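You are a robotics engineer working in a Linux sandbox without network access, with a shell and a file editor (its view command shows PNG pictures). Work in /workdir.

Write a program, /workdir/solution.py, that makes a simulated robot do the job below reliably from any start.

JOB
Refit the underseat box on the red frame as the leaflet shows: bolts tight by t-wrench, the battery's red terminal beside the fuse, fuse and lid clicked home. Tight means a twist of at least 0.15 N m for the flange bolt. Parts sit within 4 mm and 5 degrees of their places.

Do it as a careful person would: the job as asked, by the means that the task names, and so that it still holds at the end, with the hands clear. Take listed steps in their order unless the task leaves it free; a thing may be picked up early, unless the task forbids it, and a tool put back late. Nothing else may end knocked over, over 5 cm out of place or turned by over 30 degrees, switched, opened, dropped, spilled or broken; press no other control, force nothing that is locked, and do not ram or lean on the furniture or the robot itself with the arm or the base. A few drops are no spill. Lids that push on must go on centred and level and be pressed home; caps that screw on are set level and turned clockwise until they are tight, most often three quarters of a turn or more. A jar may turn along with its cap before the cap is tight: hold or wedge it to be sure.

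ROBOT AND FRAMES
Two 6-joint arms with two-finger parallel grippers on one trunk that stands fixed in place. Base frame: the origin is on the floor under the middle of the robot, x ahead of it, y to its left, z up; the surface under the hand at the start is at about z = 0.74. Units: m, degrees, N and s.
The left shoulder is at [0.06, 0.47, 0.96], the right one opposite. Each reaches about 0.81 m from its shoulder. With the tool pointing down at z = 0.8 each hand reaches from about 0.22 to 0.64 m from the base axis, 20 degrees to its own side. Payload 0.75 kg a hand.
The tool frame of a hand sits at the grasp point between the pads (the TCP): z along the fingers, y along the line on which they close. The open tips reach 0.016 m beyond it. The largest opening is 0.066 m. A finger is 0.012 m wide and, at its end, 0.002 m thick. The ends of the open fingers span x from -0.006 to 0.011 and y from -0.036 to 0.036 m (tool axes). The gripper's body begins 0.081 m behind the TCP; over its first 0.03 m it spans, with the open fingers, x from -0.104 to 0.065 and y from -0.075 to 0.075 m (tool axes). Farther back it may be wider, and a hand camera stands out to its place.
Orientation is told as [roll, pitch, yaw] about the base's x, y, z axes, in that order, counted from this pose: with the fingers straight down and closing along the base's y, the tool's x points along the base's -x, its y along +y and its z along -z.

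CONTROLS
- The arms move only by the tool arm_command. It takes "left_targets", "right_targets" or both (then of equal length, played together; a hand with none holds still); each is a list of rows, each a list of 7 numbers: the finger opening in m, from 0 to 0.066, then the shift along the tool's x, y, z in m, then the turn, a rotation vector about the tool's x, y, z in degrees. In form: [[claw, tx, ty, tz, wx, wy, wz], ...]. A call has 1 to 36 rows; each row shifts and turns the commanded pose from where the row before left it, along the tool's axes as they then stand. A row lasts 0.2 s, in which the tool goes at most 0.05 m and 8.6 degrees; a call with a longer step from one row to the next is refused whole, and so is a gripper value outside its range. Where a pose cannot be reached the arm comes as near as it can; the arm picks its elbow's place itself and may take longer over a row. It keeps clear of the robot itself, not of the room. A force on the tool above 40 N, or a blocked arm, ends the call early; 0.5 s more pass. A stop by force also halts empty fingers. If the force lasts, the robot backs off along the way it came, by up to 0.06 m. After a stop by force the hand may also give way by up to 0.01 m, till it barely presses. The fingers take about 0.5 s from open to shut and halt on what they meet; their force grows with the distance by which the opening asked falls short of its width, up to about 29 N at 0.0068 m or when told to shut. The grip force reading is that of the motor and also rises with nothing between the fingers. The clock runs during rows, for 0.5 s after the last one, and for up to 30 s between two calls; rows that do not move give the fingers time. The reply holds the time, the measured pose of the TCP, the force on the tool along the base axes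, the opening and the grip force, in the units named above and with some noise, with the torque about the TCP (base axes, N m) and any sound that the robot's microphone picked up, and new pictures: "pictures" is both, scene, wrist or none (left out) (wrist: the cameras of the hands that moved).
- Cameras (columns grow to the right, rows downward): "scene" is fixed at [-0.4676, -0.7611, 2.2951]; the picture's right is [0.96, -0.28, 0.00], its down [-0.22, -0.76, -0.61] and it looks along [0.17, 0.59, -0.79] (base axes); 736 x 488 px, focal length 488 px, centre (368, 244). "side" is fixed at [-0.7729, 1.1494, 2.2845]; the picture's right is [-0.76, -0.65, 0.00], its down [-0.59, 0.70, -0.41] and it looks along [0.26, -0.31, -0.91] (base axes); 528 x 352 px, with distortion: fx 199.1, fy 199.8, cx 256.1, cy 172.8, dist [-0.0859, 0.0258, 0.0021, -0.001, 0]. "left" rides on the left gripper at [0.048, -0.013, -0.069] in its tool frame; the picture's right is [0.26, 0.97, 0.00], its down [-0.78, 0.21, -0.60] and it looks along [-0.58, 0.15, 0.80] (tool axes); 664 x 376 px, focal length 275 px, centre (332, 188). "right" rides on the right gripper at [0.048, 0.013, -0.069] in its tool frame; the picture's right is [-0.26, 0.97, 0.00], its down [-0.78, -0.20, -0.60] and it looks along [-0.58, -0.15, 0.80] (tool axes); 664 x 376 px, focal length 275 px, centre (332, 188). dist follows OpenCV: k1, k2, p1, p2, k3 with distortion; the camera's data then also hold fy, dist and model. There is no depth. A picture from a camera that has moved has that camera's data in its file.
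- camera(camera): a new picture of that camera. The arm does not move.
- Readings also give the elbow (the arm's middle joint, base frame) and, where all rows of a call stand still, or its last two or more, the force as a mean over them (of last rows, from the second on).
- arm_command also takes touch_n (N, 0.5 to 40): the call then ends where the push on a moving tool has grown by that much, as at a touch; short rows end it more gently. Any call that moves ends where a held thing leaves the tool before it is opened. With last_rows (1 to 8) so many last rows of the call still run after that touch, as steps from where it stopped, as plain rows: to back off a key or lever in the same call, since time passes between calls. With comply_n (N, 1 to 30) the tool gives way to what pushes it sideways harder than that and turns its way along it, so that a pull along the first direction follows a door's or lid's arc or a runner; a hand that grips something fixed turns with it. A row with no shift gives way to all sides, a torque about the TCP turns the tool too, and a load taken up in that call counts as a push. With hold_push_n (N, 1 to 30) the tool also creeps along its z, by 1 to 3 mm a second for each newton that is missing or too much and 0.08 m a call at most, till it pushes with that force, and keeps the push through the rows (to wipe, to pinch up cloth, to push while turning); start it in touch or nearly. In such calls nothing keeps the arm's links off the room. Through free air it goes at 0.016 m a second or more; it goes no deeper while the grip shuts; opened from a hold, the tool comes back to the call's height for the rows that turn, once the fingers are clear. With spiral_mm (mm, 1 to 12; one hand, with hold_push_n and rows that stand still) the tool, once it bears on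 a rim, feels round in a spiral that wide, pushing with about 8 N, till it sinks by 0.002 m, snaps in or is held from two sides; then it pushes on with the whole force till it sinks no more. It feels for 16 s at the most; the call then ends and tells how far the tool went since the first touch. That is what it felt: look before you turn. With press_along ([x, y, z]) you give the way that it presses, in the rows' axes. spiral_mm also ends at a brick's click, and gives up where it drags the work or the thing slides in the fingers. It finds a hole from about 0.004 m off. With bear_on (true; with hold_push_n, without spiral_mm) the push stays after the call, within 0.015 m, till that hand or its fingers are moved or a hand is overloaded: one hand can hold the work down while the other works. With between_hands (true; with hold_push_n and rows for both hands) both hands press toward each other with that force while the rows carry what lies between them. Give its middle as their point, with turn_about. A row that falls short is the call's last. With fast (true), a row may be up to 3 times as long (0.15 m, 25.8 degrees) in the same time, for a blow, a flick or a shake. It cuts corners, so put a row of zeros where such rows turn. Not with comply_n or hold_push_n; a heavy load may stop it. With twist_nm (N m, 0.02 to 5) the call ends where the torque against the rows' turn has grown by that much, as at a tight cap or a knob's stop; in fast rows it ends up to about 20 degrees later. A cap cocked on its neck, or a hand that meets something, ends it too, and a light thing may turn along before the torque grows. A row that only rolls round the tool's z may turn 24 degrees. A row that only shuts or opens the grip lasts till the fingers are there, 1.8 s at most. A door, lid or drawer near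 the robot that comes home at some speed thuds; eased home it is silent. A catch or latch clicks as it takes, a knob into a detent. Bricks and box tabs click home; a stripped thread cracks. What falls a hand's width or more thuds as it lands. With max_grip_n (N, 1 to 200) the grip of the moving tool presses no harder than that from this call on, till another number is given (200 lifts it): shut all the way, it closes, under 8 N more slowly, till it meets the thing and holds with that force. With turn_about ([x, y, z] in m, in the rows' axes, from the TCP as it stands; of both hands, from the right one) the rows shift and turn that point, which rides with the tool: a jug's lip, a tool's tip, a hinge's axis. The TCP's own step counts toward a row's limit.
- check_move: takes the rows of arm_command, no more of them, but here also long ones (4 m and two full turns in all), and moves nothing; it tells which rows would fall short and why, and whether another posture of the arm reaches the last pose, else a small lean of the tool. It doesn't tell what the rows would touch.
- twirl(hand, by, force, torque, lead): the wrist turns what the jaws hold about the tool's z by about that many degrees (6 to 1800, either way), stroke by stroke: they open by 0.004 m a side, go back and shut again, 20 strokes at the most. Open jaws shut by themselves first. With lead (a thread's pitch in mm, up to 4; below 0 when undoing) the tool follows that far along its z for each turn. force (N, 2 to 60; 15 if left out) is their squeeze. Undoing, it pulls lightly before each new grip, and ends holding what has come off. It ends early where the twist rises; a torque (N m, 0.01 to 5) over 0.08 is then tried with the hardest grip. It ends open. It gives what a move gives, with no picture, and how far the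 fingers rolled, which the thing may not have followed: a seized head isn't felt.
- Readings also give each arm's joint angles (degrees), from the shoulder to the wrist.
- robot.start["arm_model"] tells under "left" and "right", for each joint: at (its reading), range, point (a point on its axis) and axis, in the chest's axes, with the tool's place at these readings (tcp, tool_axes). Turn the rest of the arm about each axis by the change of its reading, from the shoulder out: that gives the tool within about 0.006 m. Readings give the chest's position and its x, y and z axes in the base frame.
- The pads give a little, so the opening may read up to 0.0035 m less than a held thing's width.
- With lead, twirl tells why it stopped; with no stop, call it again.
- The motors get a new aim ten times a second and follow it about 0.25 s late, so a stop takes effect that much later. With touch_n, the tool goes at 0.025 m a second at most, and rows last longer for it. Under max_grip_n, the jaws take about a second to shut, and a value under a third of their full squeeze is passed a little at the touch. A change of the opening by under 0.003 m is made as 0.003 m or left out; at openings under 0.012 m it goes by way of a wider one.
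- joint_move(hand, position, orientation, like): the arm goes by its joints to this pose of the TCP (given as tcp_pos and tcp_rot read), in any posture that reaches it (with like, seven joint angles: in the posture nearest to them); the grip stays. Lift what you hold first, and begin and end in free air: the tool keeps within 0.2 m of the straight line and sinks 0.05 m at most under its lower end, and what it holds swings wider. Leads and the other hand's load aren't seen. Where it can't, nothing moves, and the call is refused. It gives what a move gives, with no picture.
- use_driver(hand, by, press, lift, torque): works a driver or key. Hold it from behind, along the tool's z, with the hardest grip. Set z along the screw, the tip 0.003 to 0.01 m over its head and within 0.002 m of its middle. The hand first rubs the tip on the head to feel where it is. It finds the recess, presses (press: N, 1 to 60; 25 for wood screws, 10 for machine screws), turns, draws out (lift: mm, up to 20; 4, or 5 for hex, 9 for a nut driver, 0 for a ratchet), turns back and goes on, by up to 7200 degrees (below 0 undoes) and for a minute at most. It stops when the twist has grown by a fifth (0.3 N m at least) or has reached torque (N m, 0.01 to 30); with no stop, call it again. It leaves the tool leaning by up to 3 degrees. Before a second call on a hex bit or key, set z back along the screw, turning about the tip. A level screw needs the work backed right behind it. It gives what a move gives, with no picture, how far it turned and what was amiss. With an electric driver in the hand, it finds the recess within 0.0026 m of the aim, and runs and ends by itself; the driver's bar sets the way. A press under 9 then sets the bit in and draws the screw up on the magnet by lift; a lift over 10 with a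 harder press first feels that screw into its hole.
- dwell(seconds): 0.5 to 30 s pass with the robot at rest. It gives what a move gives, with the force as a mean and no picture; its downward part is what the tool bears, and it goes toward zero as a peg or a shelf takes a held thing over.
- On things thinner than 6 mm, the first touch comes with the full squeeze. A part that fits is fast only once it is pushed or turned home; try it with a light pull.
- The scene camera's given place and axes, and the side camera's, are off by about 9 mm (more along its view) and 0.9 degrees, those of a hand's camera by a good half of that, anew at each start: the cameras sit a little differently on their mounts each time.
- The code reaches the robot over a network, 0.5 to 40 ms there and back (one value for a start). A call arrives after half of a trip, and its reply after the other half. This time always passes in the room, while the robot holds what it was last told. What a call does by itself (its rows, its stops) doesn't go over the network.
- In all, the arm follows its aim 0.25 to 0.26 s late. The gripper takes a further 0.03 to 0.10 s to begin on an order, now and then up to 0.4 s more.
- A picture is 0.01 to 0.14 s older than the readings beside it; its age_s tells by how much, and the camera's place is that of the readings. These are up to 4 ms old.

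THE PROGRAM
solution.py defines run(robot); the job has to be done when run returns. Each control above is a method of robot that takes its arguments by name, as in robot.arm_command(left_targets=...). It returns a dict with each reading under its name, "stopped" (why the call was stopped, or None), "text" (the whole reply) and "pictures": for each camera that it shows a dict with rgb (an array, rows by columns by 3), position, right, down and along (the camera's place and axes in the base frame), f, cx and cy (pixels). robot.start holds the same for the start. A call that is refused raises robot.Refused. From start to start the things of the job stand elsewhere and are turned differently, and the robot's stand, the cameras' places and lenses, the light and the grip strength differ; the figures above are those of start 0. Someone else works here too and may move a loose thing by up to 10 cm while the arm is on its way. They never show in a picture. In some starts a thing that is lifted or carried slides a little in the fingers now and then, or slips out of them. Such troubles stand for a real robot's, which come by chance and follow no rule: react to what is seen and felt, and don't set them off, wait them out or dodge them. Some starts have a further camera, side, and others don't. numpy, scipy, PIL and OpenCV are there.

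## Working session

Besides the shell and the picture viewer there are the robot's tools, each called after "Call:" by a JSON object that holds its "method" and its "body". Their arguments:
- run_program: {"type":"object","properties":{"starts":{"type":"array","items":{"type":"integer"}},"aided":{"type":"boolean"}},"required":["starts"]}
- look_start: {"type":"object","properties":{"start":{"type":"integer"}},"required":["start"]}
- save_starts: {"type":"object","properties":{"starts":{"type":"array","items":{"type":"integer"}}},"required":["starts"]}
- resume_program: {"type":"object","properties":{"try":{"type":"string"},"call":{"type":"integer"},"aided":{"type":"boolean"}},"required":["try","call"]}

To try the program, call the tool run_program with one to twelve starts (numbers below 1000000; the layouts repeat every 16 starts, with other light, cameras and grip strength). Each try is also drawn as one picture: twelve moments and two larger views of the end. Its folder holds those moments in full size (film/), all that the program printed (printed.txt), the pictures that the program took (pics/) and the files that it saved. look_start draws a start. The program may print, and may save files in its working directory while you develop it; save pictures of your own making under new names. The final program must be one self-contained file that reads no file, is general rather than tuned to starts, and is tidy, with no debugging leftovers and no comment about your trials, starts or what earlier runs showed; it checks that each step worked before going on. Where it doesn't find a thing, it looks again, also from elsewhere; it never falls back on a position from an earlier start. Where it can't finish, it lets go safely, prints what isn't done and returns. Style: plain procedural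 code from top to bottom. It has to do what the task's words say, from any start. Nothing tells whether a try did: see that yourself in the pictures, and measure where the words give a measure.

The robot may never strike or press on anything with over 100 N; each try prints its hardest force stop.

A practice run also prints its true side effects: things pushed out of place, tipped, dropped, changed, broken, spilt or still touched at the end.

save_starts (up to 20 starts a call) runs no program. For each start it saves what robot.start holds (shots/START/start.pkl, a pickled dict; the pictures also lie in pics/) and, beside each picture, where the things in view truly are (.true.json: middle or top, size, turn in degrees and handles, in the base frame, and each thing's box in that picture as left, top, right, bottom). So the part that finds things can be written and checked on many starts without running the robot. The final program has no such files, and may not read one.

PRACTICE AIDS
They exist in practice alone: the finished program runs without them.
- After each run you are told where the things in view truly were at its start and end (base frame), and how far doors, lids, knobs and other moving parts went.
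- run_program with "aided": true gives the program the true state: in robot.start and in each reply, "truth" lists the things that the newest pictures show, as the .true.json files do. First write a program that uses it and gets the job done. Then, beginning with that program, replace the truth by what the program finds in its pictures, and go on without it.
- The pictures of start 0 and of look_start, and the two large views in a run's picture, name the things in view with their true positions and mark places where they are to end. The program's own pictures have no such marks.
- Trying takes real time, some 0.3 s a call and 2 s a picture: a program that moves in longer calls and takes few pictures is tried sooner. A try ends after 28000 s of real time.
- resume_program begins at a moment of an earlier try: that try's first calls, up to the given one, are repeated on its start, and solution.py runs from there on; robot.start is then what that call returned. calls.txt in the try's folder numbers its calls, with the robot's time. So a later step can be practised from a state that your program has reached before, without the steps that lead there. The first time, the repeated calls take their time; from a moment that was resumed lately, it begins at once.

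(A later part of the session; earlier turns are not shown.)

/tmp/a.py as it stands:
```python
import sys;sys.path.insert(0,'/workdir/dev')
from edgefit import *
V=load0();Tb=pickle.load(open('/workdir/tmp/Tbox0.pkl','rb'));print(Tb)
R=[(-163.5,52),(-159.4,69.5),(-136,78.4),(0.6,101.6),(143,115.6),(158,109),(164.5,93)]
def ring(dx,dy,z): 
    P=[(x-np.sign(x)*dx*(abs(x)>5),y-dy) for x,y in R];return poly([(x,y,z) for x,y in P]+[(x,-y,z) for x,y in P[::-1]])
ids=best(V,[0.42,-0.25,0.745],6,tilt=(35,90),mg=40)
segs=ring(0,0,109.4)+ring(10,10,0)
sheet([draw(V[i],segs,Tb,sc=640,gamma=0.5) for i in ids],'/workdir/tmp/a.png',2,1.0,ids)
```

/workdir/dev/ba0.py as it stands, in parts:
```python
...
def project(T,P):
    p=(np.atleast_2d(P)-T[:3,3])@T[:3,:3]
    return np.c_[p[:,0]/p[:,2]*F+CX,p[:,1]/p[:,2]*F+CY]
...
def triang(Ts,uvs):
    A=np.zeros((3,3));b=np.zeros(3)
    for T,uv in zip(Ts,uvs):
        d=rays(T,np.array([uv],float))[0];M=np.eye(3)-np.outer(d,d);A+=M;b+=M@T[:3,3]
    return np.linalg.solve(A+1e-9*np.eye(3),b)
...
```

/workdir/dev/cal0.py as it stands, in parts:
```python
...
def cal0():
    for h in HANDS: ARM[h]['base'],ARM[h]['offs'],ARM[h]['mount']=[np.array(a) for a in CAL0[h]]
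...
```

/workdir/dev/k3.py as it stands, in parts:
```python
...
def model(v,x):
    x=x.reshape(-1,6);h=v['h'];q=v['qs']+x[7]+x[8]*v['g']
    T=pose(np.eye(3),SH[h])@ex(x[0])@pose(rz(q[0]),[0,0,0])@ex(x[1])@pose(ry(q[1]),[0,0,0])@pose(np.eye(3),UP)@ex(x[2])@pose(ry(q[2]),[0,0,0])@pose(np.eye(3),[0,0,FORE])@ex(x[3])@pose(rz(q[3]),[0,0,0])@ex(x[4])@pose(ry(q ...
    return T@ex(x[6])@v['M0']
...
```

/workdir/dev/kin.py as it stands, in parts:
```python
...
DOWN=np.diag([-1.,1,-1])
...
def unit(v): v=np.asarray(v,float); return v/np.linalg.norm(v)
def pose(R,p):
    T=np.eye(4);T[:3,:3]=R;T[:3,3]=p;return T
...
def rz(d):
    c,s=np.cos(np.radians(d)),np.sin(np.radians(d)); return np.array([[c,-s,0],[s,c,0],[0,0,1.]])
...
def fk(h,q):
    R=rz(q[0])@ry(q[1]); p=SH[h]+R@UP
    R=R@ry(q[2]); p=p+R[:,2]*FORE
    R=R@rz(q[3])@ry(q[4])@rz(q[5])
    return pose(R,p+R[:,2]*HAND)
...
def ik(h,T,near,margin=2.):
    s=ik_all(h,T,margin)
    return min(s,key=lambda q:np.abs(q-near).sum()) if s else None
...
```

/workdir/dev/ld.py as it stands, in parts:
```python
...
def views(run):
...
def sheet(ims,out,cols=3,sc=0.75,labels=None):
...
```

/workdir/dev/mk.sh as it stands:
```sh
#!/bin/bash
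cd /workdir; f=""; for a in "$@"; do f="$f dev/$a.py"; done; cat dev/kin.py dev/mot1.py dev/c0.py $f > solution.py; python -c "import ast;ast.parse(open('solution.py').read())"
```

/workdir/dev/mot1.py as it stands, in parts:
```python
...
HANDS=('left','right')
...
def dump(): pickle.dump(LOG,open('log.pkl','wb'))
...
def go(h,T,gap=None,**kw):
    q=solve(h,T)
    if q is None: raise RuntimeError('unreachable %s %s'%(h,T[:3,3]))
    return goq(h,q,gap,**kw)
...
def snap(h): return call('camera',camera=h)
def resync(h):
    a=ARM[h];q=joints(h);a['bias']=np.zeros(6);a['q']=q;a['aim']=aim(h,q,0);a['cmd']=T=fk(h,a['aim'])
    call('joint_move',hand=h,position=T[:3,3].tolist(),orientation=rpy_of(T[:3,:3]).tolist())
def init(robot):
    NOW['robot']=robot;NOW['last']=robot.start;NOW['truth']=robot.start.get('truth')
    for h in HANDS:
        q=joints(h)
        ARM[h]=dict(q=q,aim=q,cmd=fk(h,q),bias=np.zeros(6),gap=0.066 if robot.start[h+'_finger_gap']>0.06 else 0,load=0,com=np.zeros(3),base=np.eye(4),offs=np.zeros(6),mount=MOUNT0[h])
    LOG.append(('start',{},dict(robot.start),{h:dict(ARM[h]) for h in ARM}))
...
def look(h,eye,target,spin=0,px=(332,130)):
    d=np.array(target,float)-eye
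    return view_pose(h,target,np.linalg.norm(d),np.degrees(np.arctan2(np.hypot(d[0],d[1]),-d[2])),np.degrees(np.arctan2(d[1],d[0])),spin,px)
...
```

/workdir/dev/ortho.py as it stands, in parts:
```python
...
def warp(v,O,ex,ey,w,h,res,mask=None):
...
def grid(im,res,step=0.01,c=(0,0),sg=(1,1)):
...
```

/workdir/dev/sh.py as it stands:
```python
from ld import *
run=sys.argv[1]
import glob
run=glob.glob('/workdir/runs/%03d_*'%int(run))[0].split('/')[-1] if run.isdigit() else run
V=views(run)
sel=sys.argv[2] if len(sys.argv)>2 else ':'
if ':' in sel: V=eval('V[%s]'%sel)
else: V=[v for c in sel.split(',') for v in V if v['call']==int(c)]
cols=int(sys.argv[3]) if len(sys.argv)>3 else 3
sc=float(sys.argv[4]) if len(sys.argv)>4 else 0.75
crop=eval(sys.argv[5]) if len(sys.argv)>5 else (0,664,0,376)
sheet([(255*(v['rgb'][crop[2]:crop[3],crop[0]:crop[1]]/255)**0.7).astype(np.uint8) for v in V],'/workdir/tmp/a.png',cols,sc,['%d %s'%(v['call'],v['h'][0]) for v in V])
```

View /workdir/tmp/a.png

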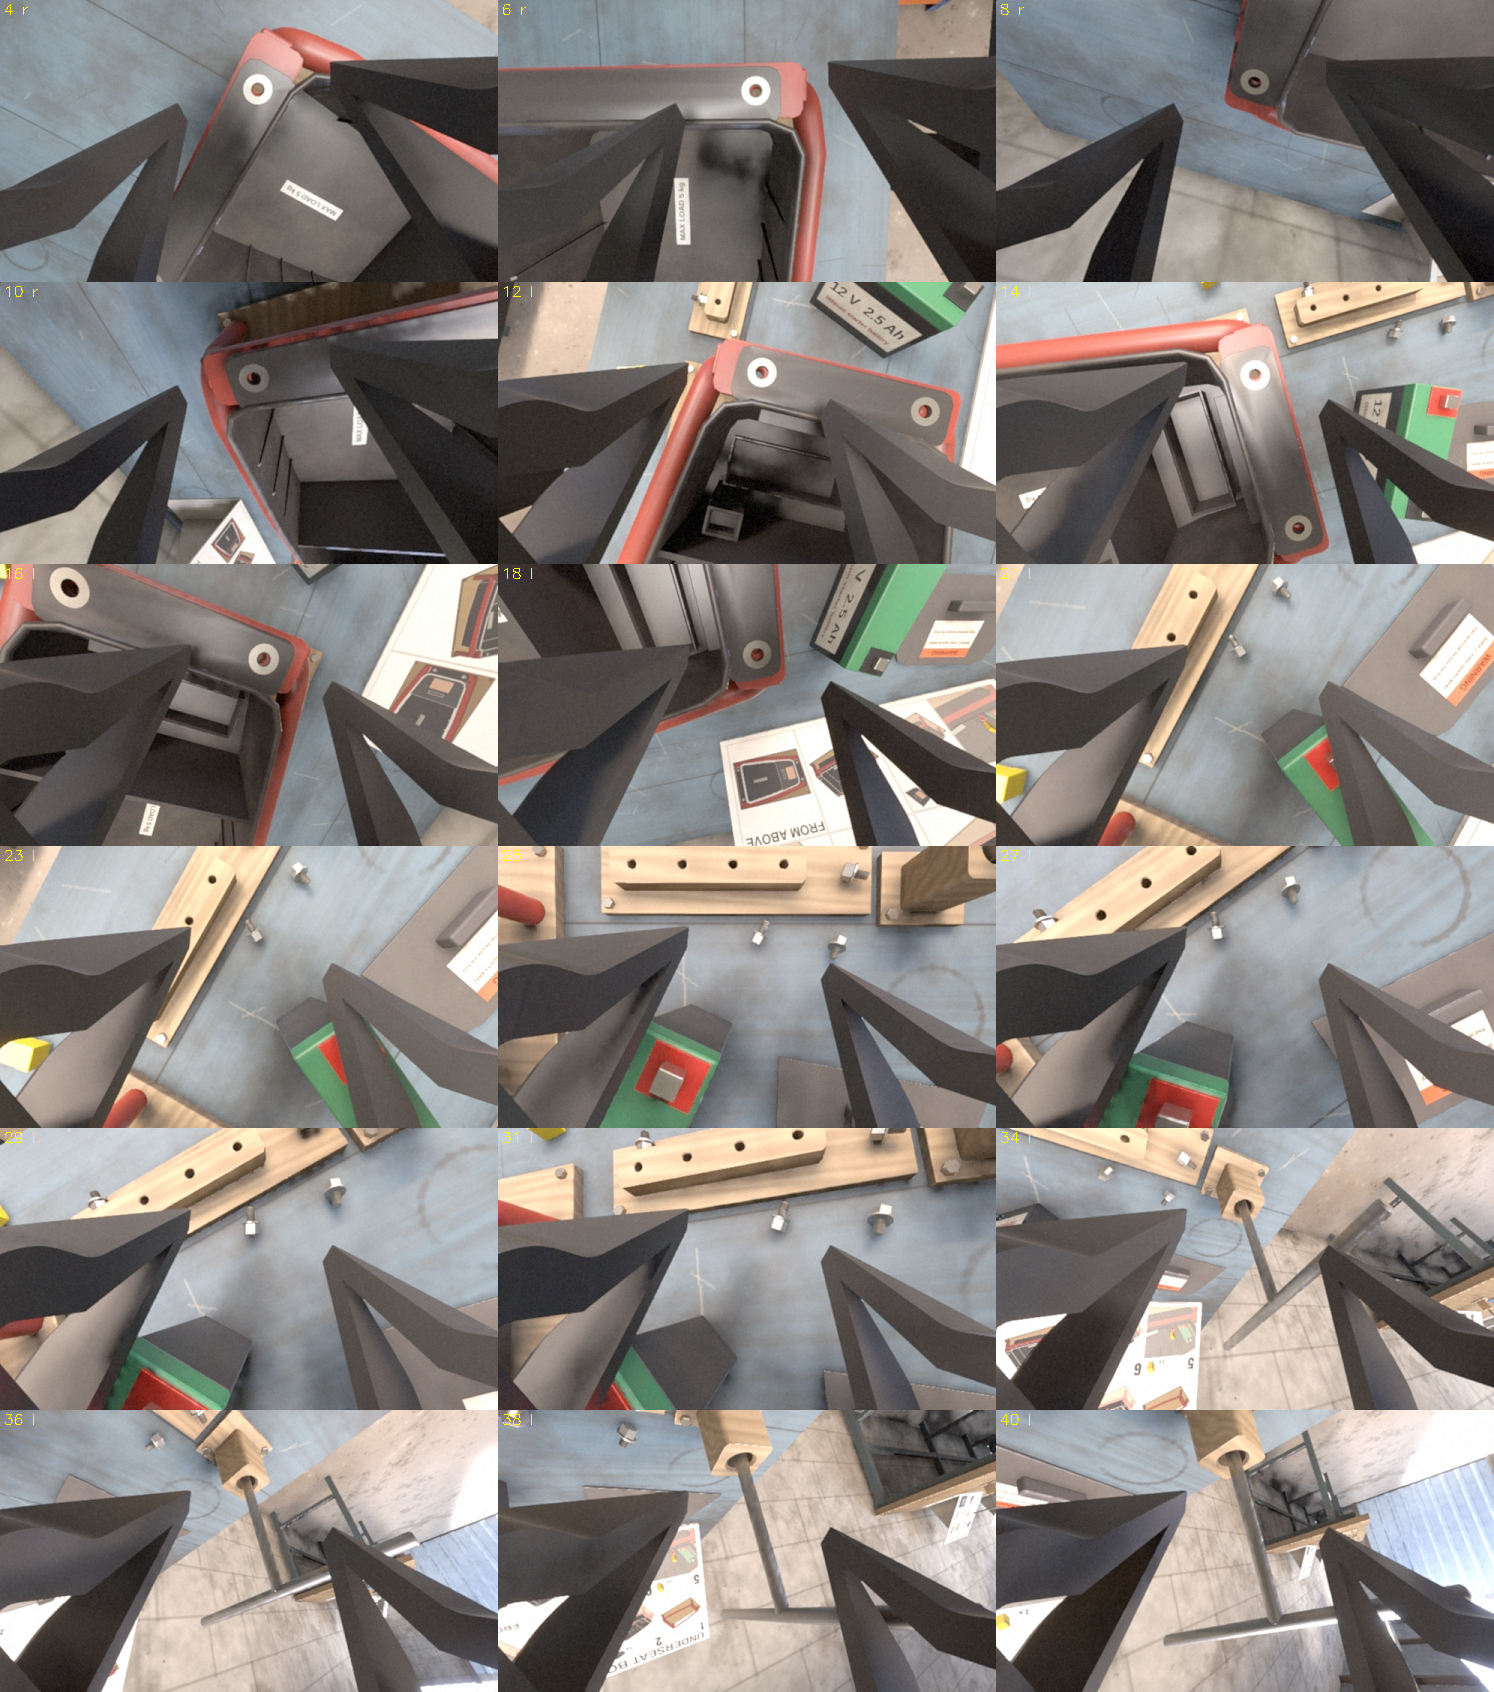

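```bash
cd /workdir/dev; export OMP_NUM_THREADS=1 OPENBLAS_NUM_THREADS=1; cat > cv.py <<'E'
from edgefit import *
import glob
def cviews(run,calls=None):
    run=glob.glob('/workdir/runs/%03d_*'%int(run))[0].split('/')[-1]
    V=views(run)
    for v in V:
        a=v['cmd'];h=v['h']
        q=ik(h,v['tcp'],v['q'],-10)
        v['tool']=a['base']@fk(h,q+a['offs']);v['Tt']=v['tool']@a['mount'];v['mask']=np.zeros((376,664),np.uint8)
    return V if calls is None else [v for c in calls for v in V if v['call']==c]
def g(im,gm=0.7): return (255*(im/255)**gm).astype(np.uint8)
E
python - <<'E'
from cv import *
ims=[]
for v in cviews(16,[34,36,38,40]):
    c=np.array([0.3945,0.537,0.84]);d=unit((c-v['Tt'][:3,3])*[1,1,0])
    im,_,_=warp(v,c,np.cross(d,Z),-Z,0.09,0.2,0.00025)
    ims.append(grid(g(im),0.00025,0.01,(0,0.84),(1,-1)))
sheet(ims,'/workdir/tmp/a.png',4,1)
ims=[]
for v,c in zip(cviews(16,[4,6,8,10,12,14,16,18]),np.repeat([(0.4079,-0.1339),(0.5778,-0.135),(0.4449,0.2299),(0.5445,0.2289)],2,0)):
    im,_,_=warp(v,[*c,0.864],[1,0,0],[0,-1,0],0.03,0.03,0.0001)
    ims.append(grid(g(im),0.0001,0.005))
sheet(ims,'/workdir/tmp/b.png',4,1)
E
```

```text
(no output)
```

View /workdir/tmp/a.png

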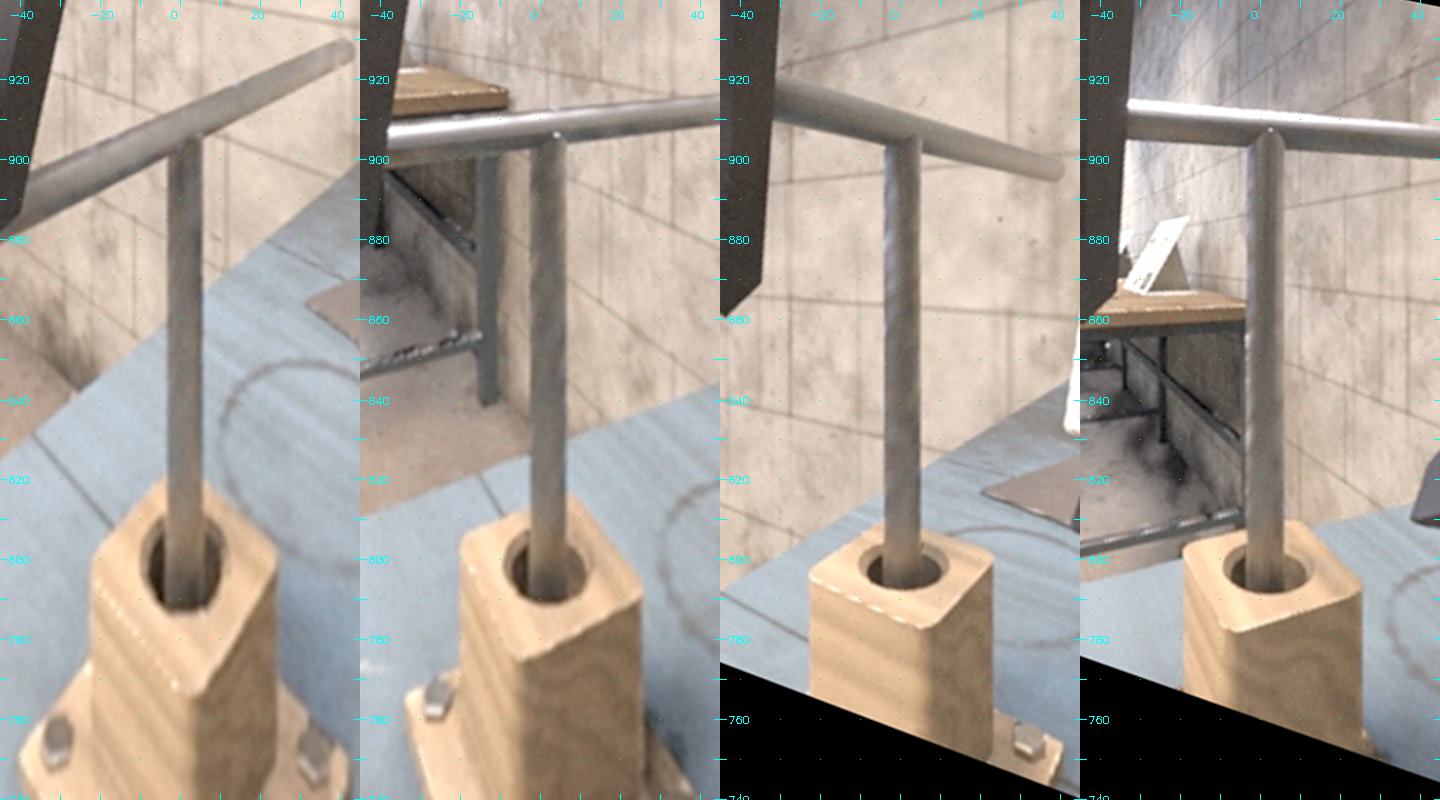

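View /workdir/tmp/b.png

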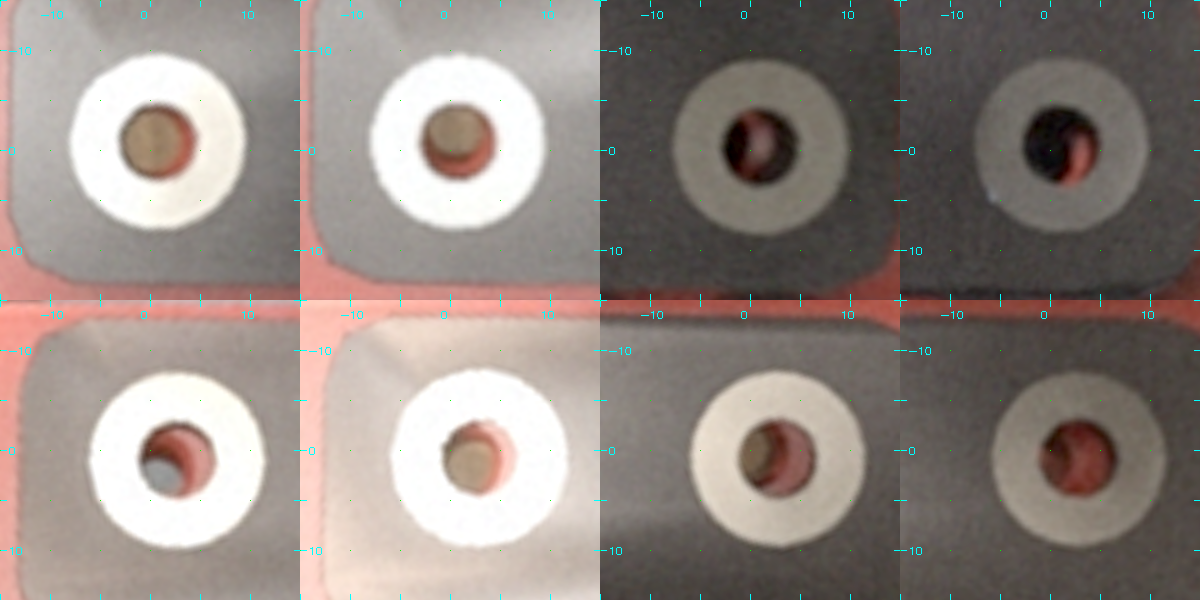

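```bash
cd /workdir/dev; export OMP_NUM_THREADS=1 OPENBLAS_NUM_THREADS=1
python - <<'E'
from cv import *
ims=[]
for v in cviews(16,[21,25,27,29,31]):
  for c in ([0.43,0.412,0.747],[0.443,0.471,0.747],[0.364,0.321,0.755],[0.389,0.481,0.755]):
    u=project(v['Tt'],np.array(c))[0].round().astype(int)
    if 30<u[0]<634 and 20<u[1]<340: ims.append(v['rgb'][max(0,u[1]-36):u[1]+36,u[0]-36:u[0]+36])
sheet(ims,'/workdir/tmp/a.png',5,4)
E
cat ba0.py
```

```text
from ld import *
import cv2, scipy.sparse as sp, scipy.sparse.linalg as spl
F=275.4;CX=332-0.5;CY=188-0.5
K=np.array([[F,0,CX],[0,F,CY],[0,0,1]])
def finger_masks(V):
    M={}
    for h in('left','right'):
        for g in set(round(v['gap'],2) for v in V):
            ims=[v['rgb'].astype(np.float32).mean(2) for v in V if v['h']==h and round(v['gap'],2)==g]
            if len(ims)<6: continue
            m=np.percentile(np.array(ims),60,axis=0)<85
            m=cv2.morphologyEx(m.astype(np.uint8),cv2.MORPH_OPEN,np.ones((9,9)))
            M[h,g]=cv2.dilate(m,np.ones((15,15)))
    return M
def feats(v,mask,z=0.74,res=0.0008):
    T=v['T'];c=T[:3,3]
    # footprint
    d=T[:3,:3]@np.linalg.inv(K)@np.array([332,130,1]);ctr=c+d*(z-c[2])/min(d[2],-0.5)
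    N=1000;x0,y0=ctr[0]-N*res/2,ctr[1]-N*res/2
    A=np.array([[0,res,x0-c[0]],[res,0,y0-c[1]],[0,0,z-c[2]]])
    H=K@T[:3,:3].T@A
    g=cv2.cvtColor(v['rgb'],cv2.COLOR_RGB2GRAY)
    w=cv2.warpPerspective(g,H,(N,N),flags=cv2.INTER_CUBIC|cv2.WARP_INVERSE_MAP,borderMode=cv2.BORDER_REPLICATE)
    ok=255*(1-mask);ok[:4]=0;ok[-4:]=0;ok[:,:4]=0;ok[:,-4:]=0
    m=cv2.warpPerspective(ok,H,(N,N),flags=cv2.INTER_NEAREST|cv2.WARP_INVERSE_MAP)
    uu,vv=np.meshgrid(np.arange(N),np.arange(N));dep=H[2,0]*uu+H[2,1]*vv+H[2,2]
    m[(dep<0.02)|(dep>0.6)]=0
    s=cv2.SIFT_create(3000,contrastThreshold=0.008,edgeThreshold=8,enable_precise_upscale=True)
    kp=s.detect(cv2.GaussianBlur(w,(0,0),0.8),m)
    seen=set();k2=[]
    for k in kp:
        key=(round(k.pt[0]),round(k.pt[1]))
        if key in seen or k.size<2.5 or k.size>20: continue
        seen.add(key);k.angle=0;k2.append(k)
    kp,des=s.compute(w,k2)
    if not kp: return np.zeros((0,2)),np.zeros((0,128),np.float32)
    P=np.array([k.pt for k in kp]);p=np.c_[P,np.ones(len(P))]@H.T
    des=np.sqrt(des/des.sum(1,keepdims=True))
    return p[:,:2]/p[:,2:],des.astype(np.float32)
def rays(T,uv):
    d=np.c_[(uv[:,0]-CX)/F,(uv[:,1]-CY)/F,np.ones(len(uv))]@T[:3,:3].T
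    return d/np.linalg.norm(d,axis=1,keepdims=True)
def project(T,P):
    p=(np.atleast_2d(P)-T[:3,3])@T[:3,:3]
    return np.c_[p[:,0]/p[:,2]*F+CX,p[:,1]/p[:,2]*F+CY]
def on_plane(T,uv,z):
    d=rays(T,np.atleast_2d(np.array(uv,float)));return T[:3,3]+d*((z-T[2,3])/d[:,2])[:,None]
def triang(Ts,uvs):
    A=np.zeros((3,3));b=np.zeros(3)
    for T,uv in zip(Ts,uvs):
        d=rays(T,np.array([uv],float))[0];M=np.eye(3)-np.outer(d,d);A+=M;b+=M@T[:3,3]
    return np.linalg.solve(A+1e-9*np.eye(3),b)
def ba(Ts,T0,P,oi,oj,uv,sp_=0.015,sr=np.radians(3),iters=15,c=1.0):
    n=len(Ts);m=len(P);Ts=[t.copy() for t in Ts];P=P.copy()
    for it in range(iters):
        Rs=np.array([t[:3,:3] for t in Ts])[oi];cs=np.array([t[:3,3] for t in Ts])[oi]
        d=P[oj]-cs;p=np.einsum('nij,ni->nj',Rs,d)
        r=np.c_[p[:,0]/p[:,2]*F+CX,p[:,1]/p[:,2]*F+CY]-uv
        e=np.linalg.norm(r,axis=1);cc=max(c,20*0.6**it);w=1/np.sqrt(1+(e/cc)**2)/0.5
        Jp=np.zeros((len(r),2,3));Jp[:,0,0]=Jp[:,1,1]=F/p[:,2];Jp[:,0,2]=-F*p[:,0]/p[:,2]**2;Jp[:,1,2]=-F*p[:,1]/p[:,2]**2
        JP=np.einsum('nak,nik->nai',Jp,Rs)*w[:,None,None]
        Jr=np.cross(JP,d[:,None,:])
        rows=np.repeat(np.arange(2*len(r)),9)
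        cols=np.repeat(np.c_[6*oi[:,None]+np.arange(6),6*n+3*oj[:,None]+np.arange(3)],2,axis=0).ravel()
        J=sp.csr_matrix((np.concatenate([-JP,Jr,JP],2).ravel(),(rows,cols)),shape=(2*len(r),6*n+3*m))
        pw=np.r_[np.tile([1/sp_]*3+[1/sr]*3,n),np.zeros(3*m)]
        pr=np.r_[np.concatenate([np.r_[t[:3,3]-t0[:3,3],np.radians(rvec(t[:3,:3]@t0[:3,:3].T))] for t,t0 in zip(Ts,T0)]),np.zeros(3*m)]
        H=(J.T@J+sp.diags(pw**2+np.r_[np.zeros(6*n),np.full(3*m,1e3)])).tocsc();g=J.T@(r*w[:,None]).ravel()+pw**2*pr
        B=H[6*n:,6*n:].tobsr((3,3));Bi=sp.bsr_matrix((np.linalg.inv(B.data),B.indices,B.indptr),shape=B.shape).tocsr()
        W=H[:6*n,6*n:];WB=W@Bi
        Sx=(H[:6*n,:6*n]-WB@W.T).toarray()
        dx=-np.linalg.solve(Sx,g[:6*n]-WB@g[6*n:]);dP=-Bi@(g[6*n:]+W.T@dx)
        for i in range(n):
            Ts[i][:3,3]+=dx[6*i:6*i+3];Ts[i][:3,:3]=Rot.from_rotvec(dx[6*i+3:6*i+6]).as_matrix()@Ts[i][:3,:3]
        P+=dP.reshape(-1,3)
    return Ts,P,e
def tracks(FE,pairs):
    par={}
    def find(a):
        while par.setdefault(a,a)!=a: par[a]=par[par[a]];a=par[a]
        return a
    for i,j,a,b in pairs:
        for x,y in zip(a,b): par[find((i,x))]=find((j,y))
    G={}
    for k in list(par): G.setdefault(find(k),[]).append(k)
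    out=[]
    for g in G.values():
        vs=[i for i,_ in g]
        g=[k for k in g if vs.count(k[0])==1]
        if len(g)>=2: out.append(g)
    return out
def match(V,FE,Ts,tol):
    pairs=[]
    for i in range(len(V)):
        for j in range(i):
            (a,da),(b,db)=FE[i],FE[j]
            if len(a)<5 or len(b)<5: continue
            A=on_plane(Ts[i],a,0.76);B=on_plane(Ts[j],b,0.76)
            D=np.linalg.norm(A[:,None,:2]-B[None,:,:2],axis=2)
            Sm=da@db.T;Sm[D>0.09]=0
            k=Sm.argmax(1);s=Sm[np.arange(len(a)),k];S2=Sm.copy();S2[np.arange(len(a)),k]=0
            ok=(Sm.argmax(0)[k]==np.arange(len(a)))&(s>0.9)&((1-s)<0.6*(1-S2.max(1)))
            ia=np.where(ok)[0];ib=k[ok]
            if len(ia)<8: continue
            if tol is None:
                H,inl=cv2.findHomography(a[ia],b[ib],cv2.RANSAC,2.5)
                if H is None or inl.sum()<10: continue
                inl=inl.ravel()>0
            else:
                ra,rb=rays(Ts[i],a[ia]),rays(Ts[j],b[ib]);t=Ts[j][:3,3]-Ts[i][:3,3]
                if np.linalg.norm(t)<0.01: continue
                nn=np.cross(t,ra);nn/=np.linalg.norm(nn,axis=1,keepdims=True)
                inl=np.abs((nn*rb).sum(1))*F<tol
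                if inl.sum()<5: continue
            pairs.append((i,j,ia[inl],ib[inl]))
    return pairs
def solve(V,FE):
    T0=[v['T'] for v in V];Ts=T0
    for tol in (None,4,1.5):
        pairs=match(V,FE,Ts,tol);tr=tracks(FE,pairs)
        if tol is None: P=np.array([np.mean([on_plane(Ts[i],FE[i][0][k],0.745)[0] for i,k in g],0) for g in tr])
        else:
            tr=[g for g in tr if len(g)>=3]
            P=np.array([triang([Ts[i] for i,k in g],[FE[i][0][k] for i,k in g]) for g in tr])
            ok=(P[:,2]>0.7)&(P[:,2]<1.02);P=P[ok];tr=[g for g,o in zip(tr,ok) if o]
        oi=np.array([i for g in tr for i,k in g]);oj=np.array([j for j,g in enumerate(tr) for _ in g]);uv=np.array([FE[i][0][k] for g in tr for i,k in g])
        Ts,P,e=ba(Ts,T0,P,oi,oj,uv)
        cnt=np.bincount(oi[e<1.5],minlength=len(V))
        print(len(pairs),len(tr),len(e),np.median(e),(e<1.5).mean(),cnt)
    return Ts,P,oi,oj,uv,e,cnt
if __name__=='__main__':
    run=sys.argv[1]
    V=views(run);M=finger_masks(V)
    V=[v for v in V if (v['h'],round(v['gap'],2)) in M]
    FE=[feats(v,M[v['h'],round(v['gap'],2)].copy()) for v in V]
    print([len(f[0]) for f in FE])
    R=solve(V,FE)
    pickle.dump((V,R),open(f'/workdir/tmp/ba_{run}.pkl','wb'))
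    for v,T,c in zip(V,R[0],R[-1]): print(v['h'][0],c,v['q'],((T-v['T'])[:3,3]*1000).round(1),rvec(T[:3,:3]@v['T'][:3,:3].T).round(2))
```

View /workdir/tmp/a.png

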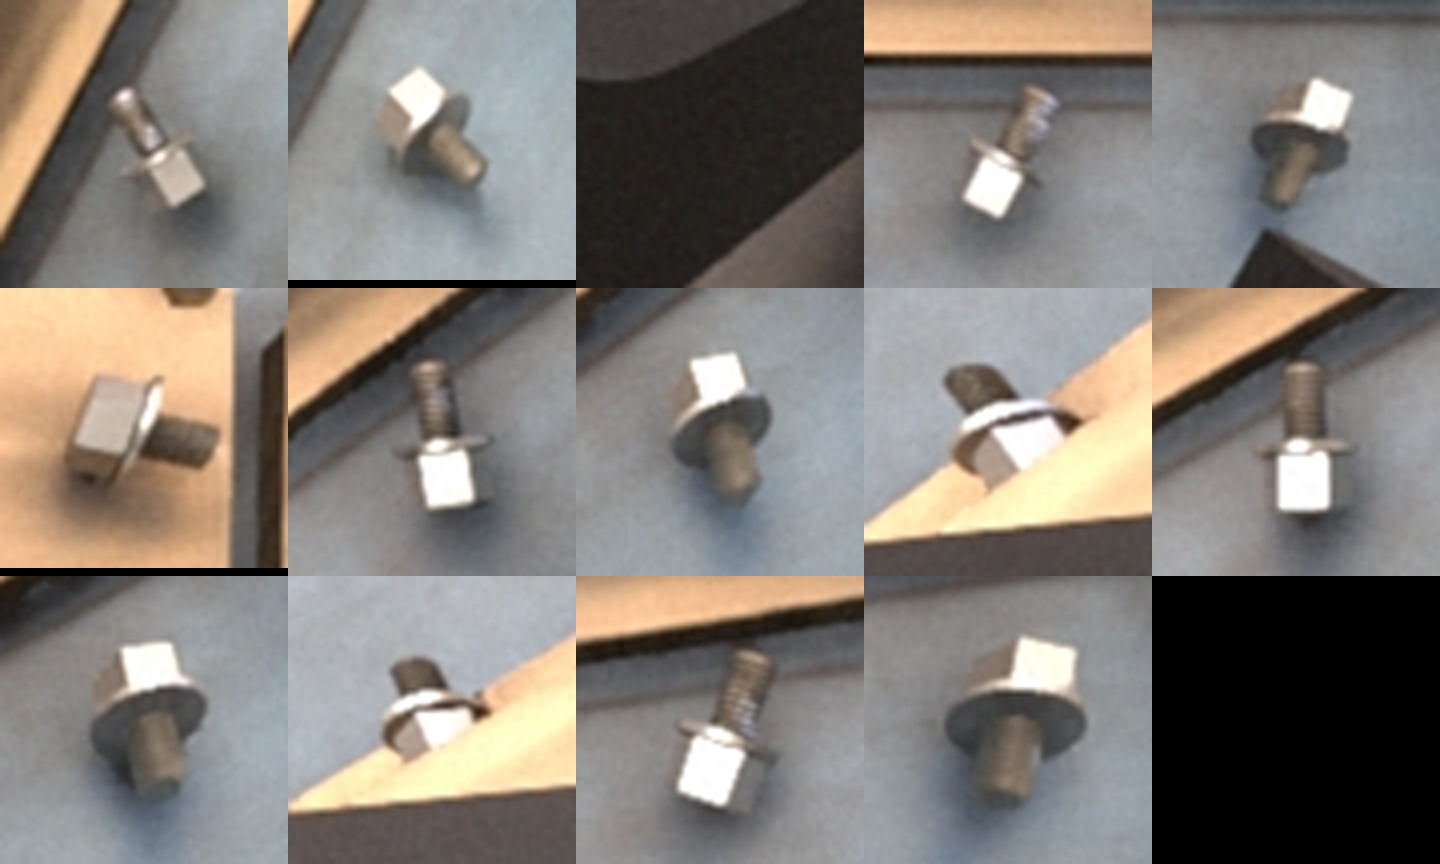

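```bash
cd /workdir; cat > dev/e8.py <<'E'
def run(robot):
    init(robot);cal0()
    try:
        for h in HANDS: resync(h)
        go('right',pose(DOWN,[0.35,-0.35,1.05]),gap=0.066)
        for eye,t in (([0.33,-0.3,1.12],[0.45,-0.62,1.0]),([0.5,-0.3,1.1],[0.45,-0.62,0.95]),([0.36,-0.25,1.05],[0.3,-0.62,0.95])):
            try: go('right',look('right',eye,t,-15,(332,150)));snap('right')
            except RuntimeError as e: print(e)
        go('right',pose(DOWN,[0.35,-0.35,1.05]))
        P=np.array([0.40,-0.05,1.0])
        for yaw in(0,90):
            go('right',pose(rz(yaw)@DOWN,P),gap=0.02);snap('right')
            for eye,t in(([0.40,0.13,1.0],[0,0,0.0]),([0.40,0.25,1.08],[0,0,0.08]),([0.33,0.3,1.15],[-0.05,-0.05,0.2])):
                try: go('left',look('left',eye,P+t,15,(345,150)));snap('left')
                except RuntimeError as e: print(e)
    finally: dump()
E
dev/mk.sh e8
```

```text
(no output)
```

Call:
{"method": "resume_program", "body": {"try": "015_start0", "call": 31, "aided": true}}

```text
start 0: the program ran to its end; ended at 70 s after 24 calls; force stops 0; side effects: none; picture: runs/017_start0/film.png
truly, at the start (base frame, m): underseat box middle [0.55, -0.319, 0.795], turned -29.0 degrees; slim battery middle [0.544, 0.352, 0.787], turned -114.0 degrees; flange bolt middle [0.442, 0.474, 0.747], turned -140.0 degrees; flange bolt middle [0.388, 0.484, 0.755], turned -108.0 degrees; flange bolt middle [0.429, 0.415, 0.747], turned 37.0 degrees; fuse block middle [0.307, 0.223, 0.748], turned -166.0 degrees; battery lid middle [0.597, 0.506, 0.749], turned 169.0 degrees; short t-wrench middle [0.395, 0.54, 0.83], turned 0.0 degrees; leaflet middle [0.794, 0.387, 0.873], turned -88.0 degrees
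truly, at the end (base frame, m): underseat box middle [0.496, 0.05, 0.809], turned -90.0 degrees; slim battery middle [0.544, 0.352, 0.787], turned -114.0 degrees; flange bolt middle [0.442, 0.474, 0.747], turned -140.0 degrees; flange bolt middle [0.388, 0.484, 0.755], turned -108.0 degrees; flange bolt middle [0.363, 0.324, 0.755], turned 79.0 degrees; fuse block middle [0.307, 0.223, 0.748], turned -166.0 degrees; battery lid middle [0.597, 0.506, 0.749], turned 169.0 degrees
   [5 camera] taken
unreachable right [ 0.49874527 -0.3916892   1.10101763]
   [7 camera] taken
   [10 camera] taken
   [12 camera] taken
   [14 camera] taken
   [16 camera] taken
   [18 camera] taken
   [20 camera] taken
   [22 camera] taken
   [24 camera] taken
```

```bash
cd /workdir/dev; python sh.py 17 : 3 0.75
```

```text
(no output)
```

View /workdir/tmp/a.png

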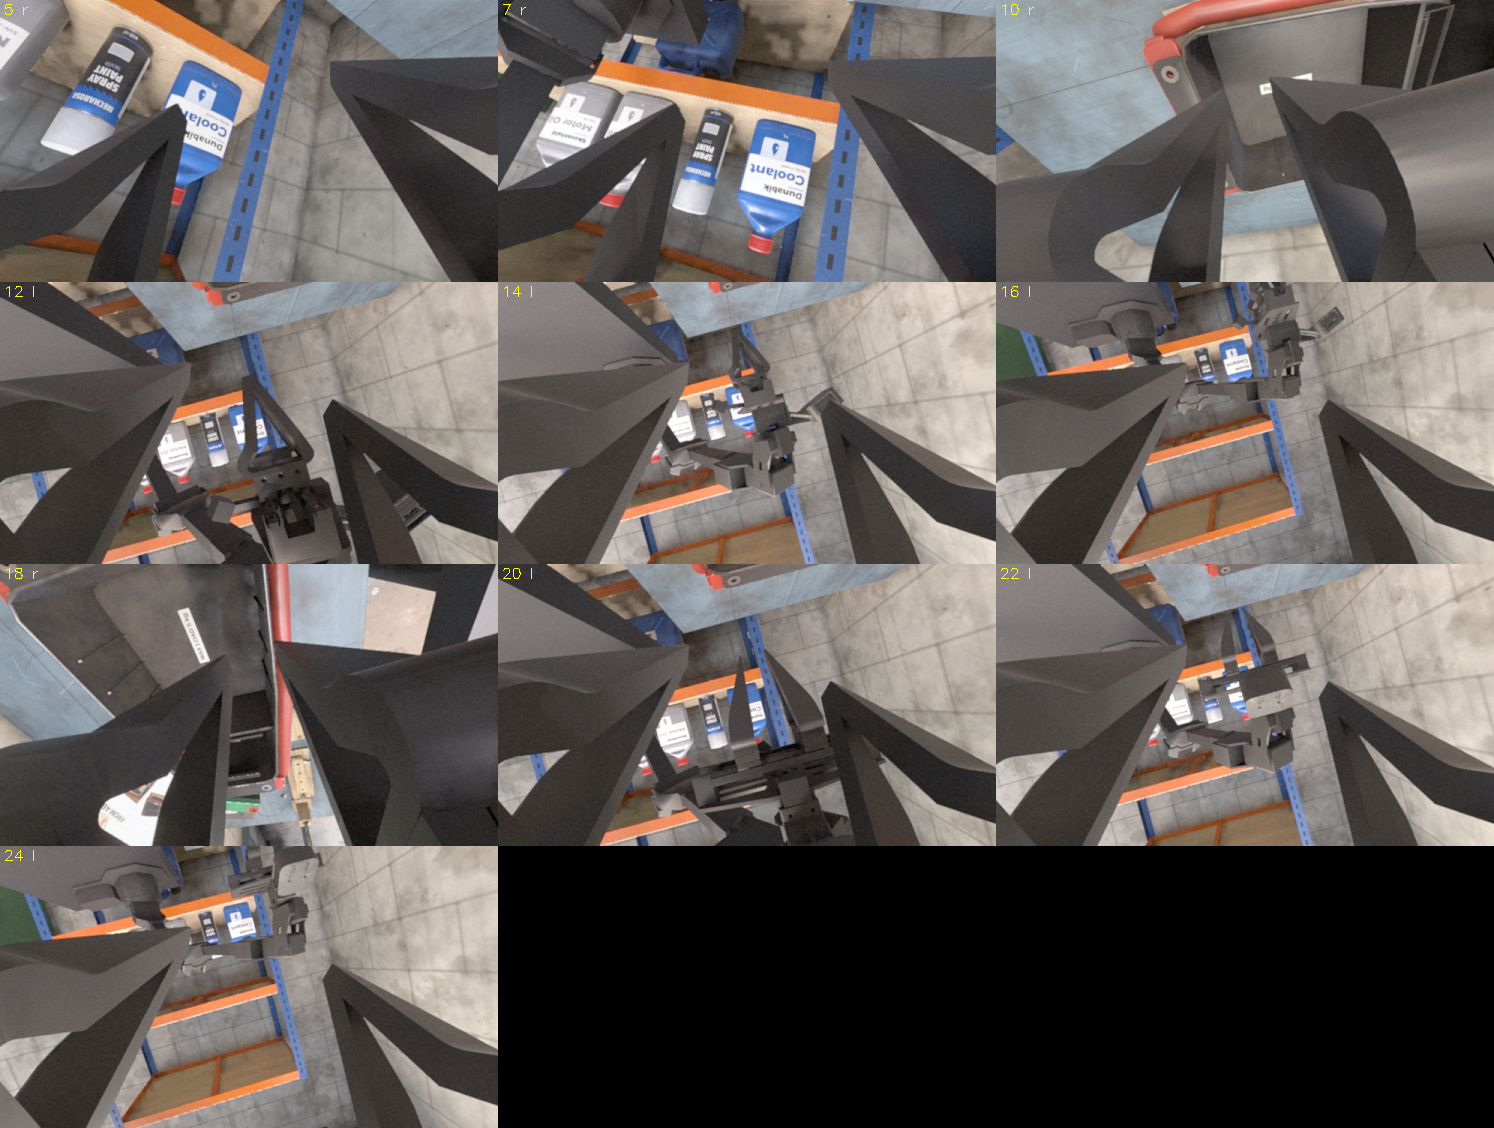

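```bash
cd /workdir/dev; export OMP_NUM_THREADS=1 OPENBLAS_NUM_THREADS=1; python - <<'E'
from cv import *
ims=[]
P=np.array([0.40,-0.05,1.0])
V=cviews(17)
R={v['call']:v['tool'] for v in V if v['h']=='right'}
for c,rc,w,hh,res in((12,10,0.16,0.16,0.00025),(20,18,0.16,0.16,0.00025),(14,10,0.32,0.32,0.0005),(22,18,0.32,0.32,0.0005)):
    v=[v for v in V if v['call']==c][0];T=R[rc]
    e=T[:3,0] if rc==10 else T[:3,1]
    im,_,_=warp(v,T[:3,3]-T[:3,2]*(hh/2-0.03),e,T[:3,2],w,hh,res)
    ims.append(grid(g(im,0.5),res,0.01,(0,-(hh/2-0.03))))
sheet(ims,'/workdir/tmp/a.png',2,1)
v5,v7=cviews(17,[5,7])
for a,b in(((272/.75,84/.75),((841-498)/.75,104/.75)),((178/.75,200/.75),((760-498)/.75,248/.75))): print(triang([v5['Tt'],v7['Tt']],[a,b]))
E
```

```text
[ 0.4851 -0.6565  0.8854]
[ 0.3822 -0.6114  1.1659]
```

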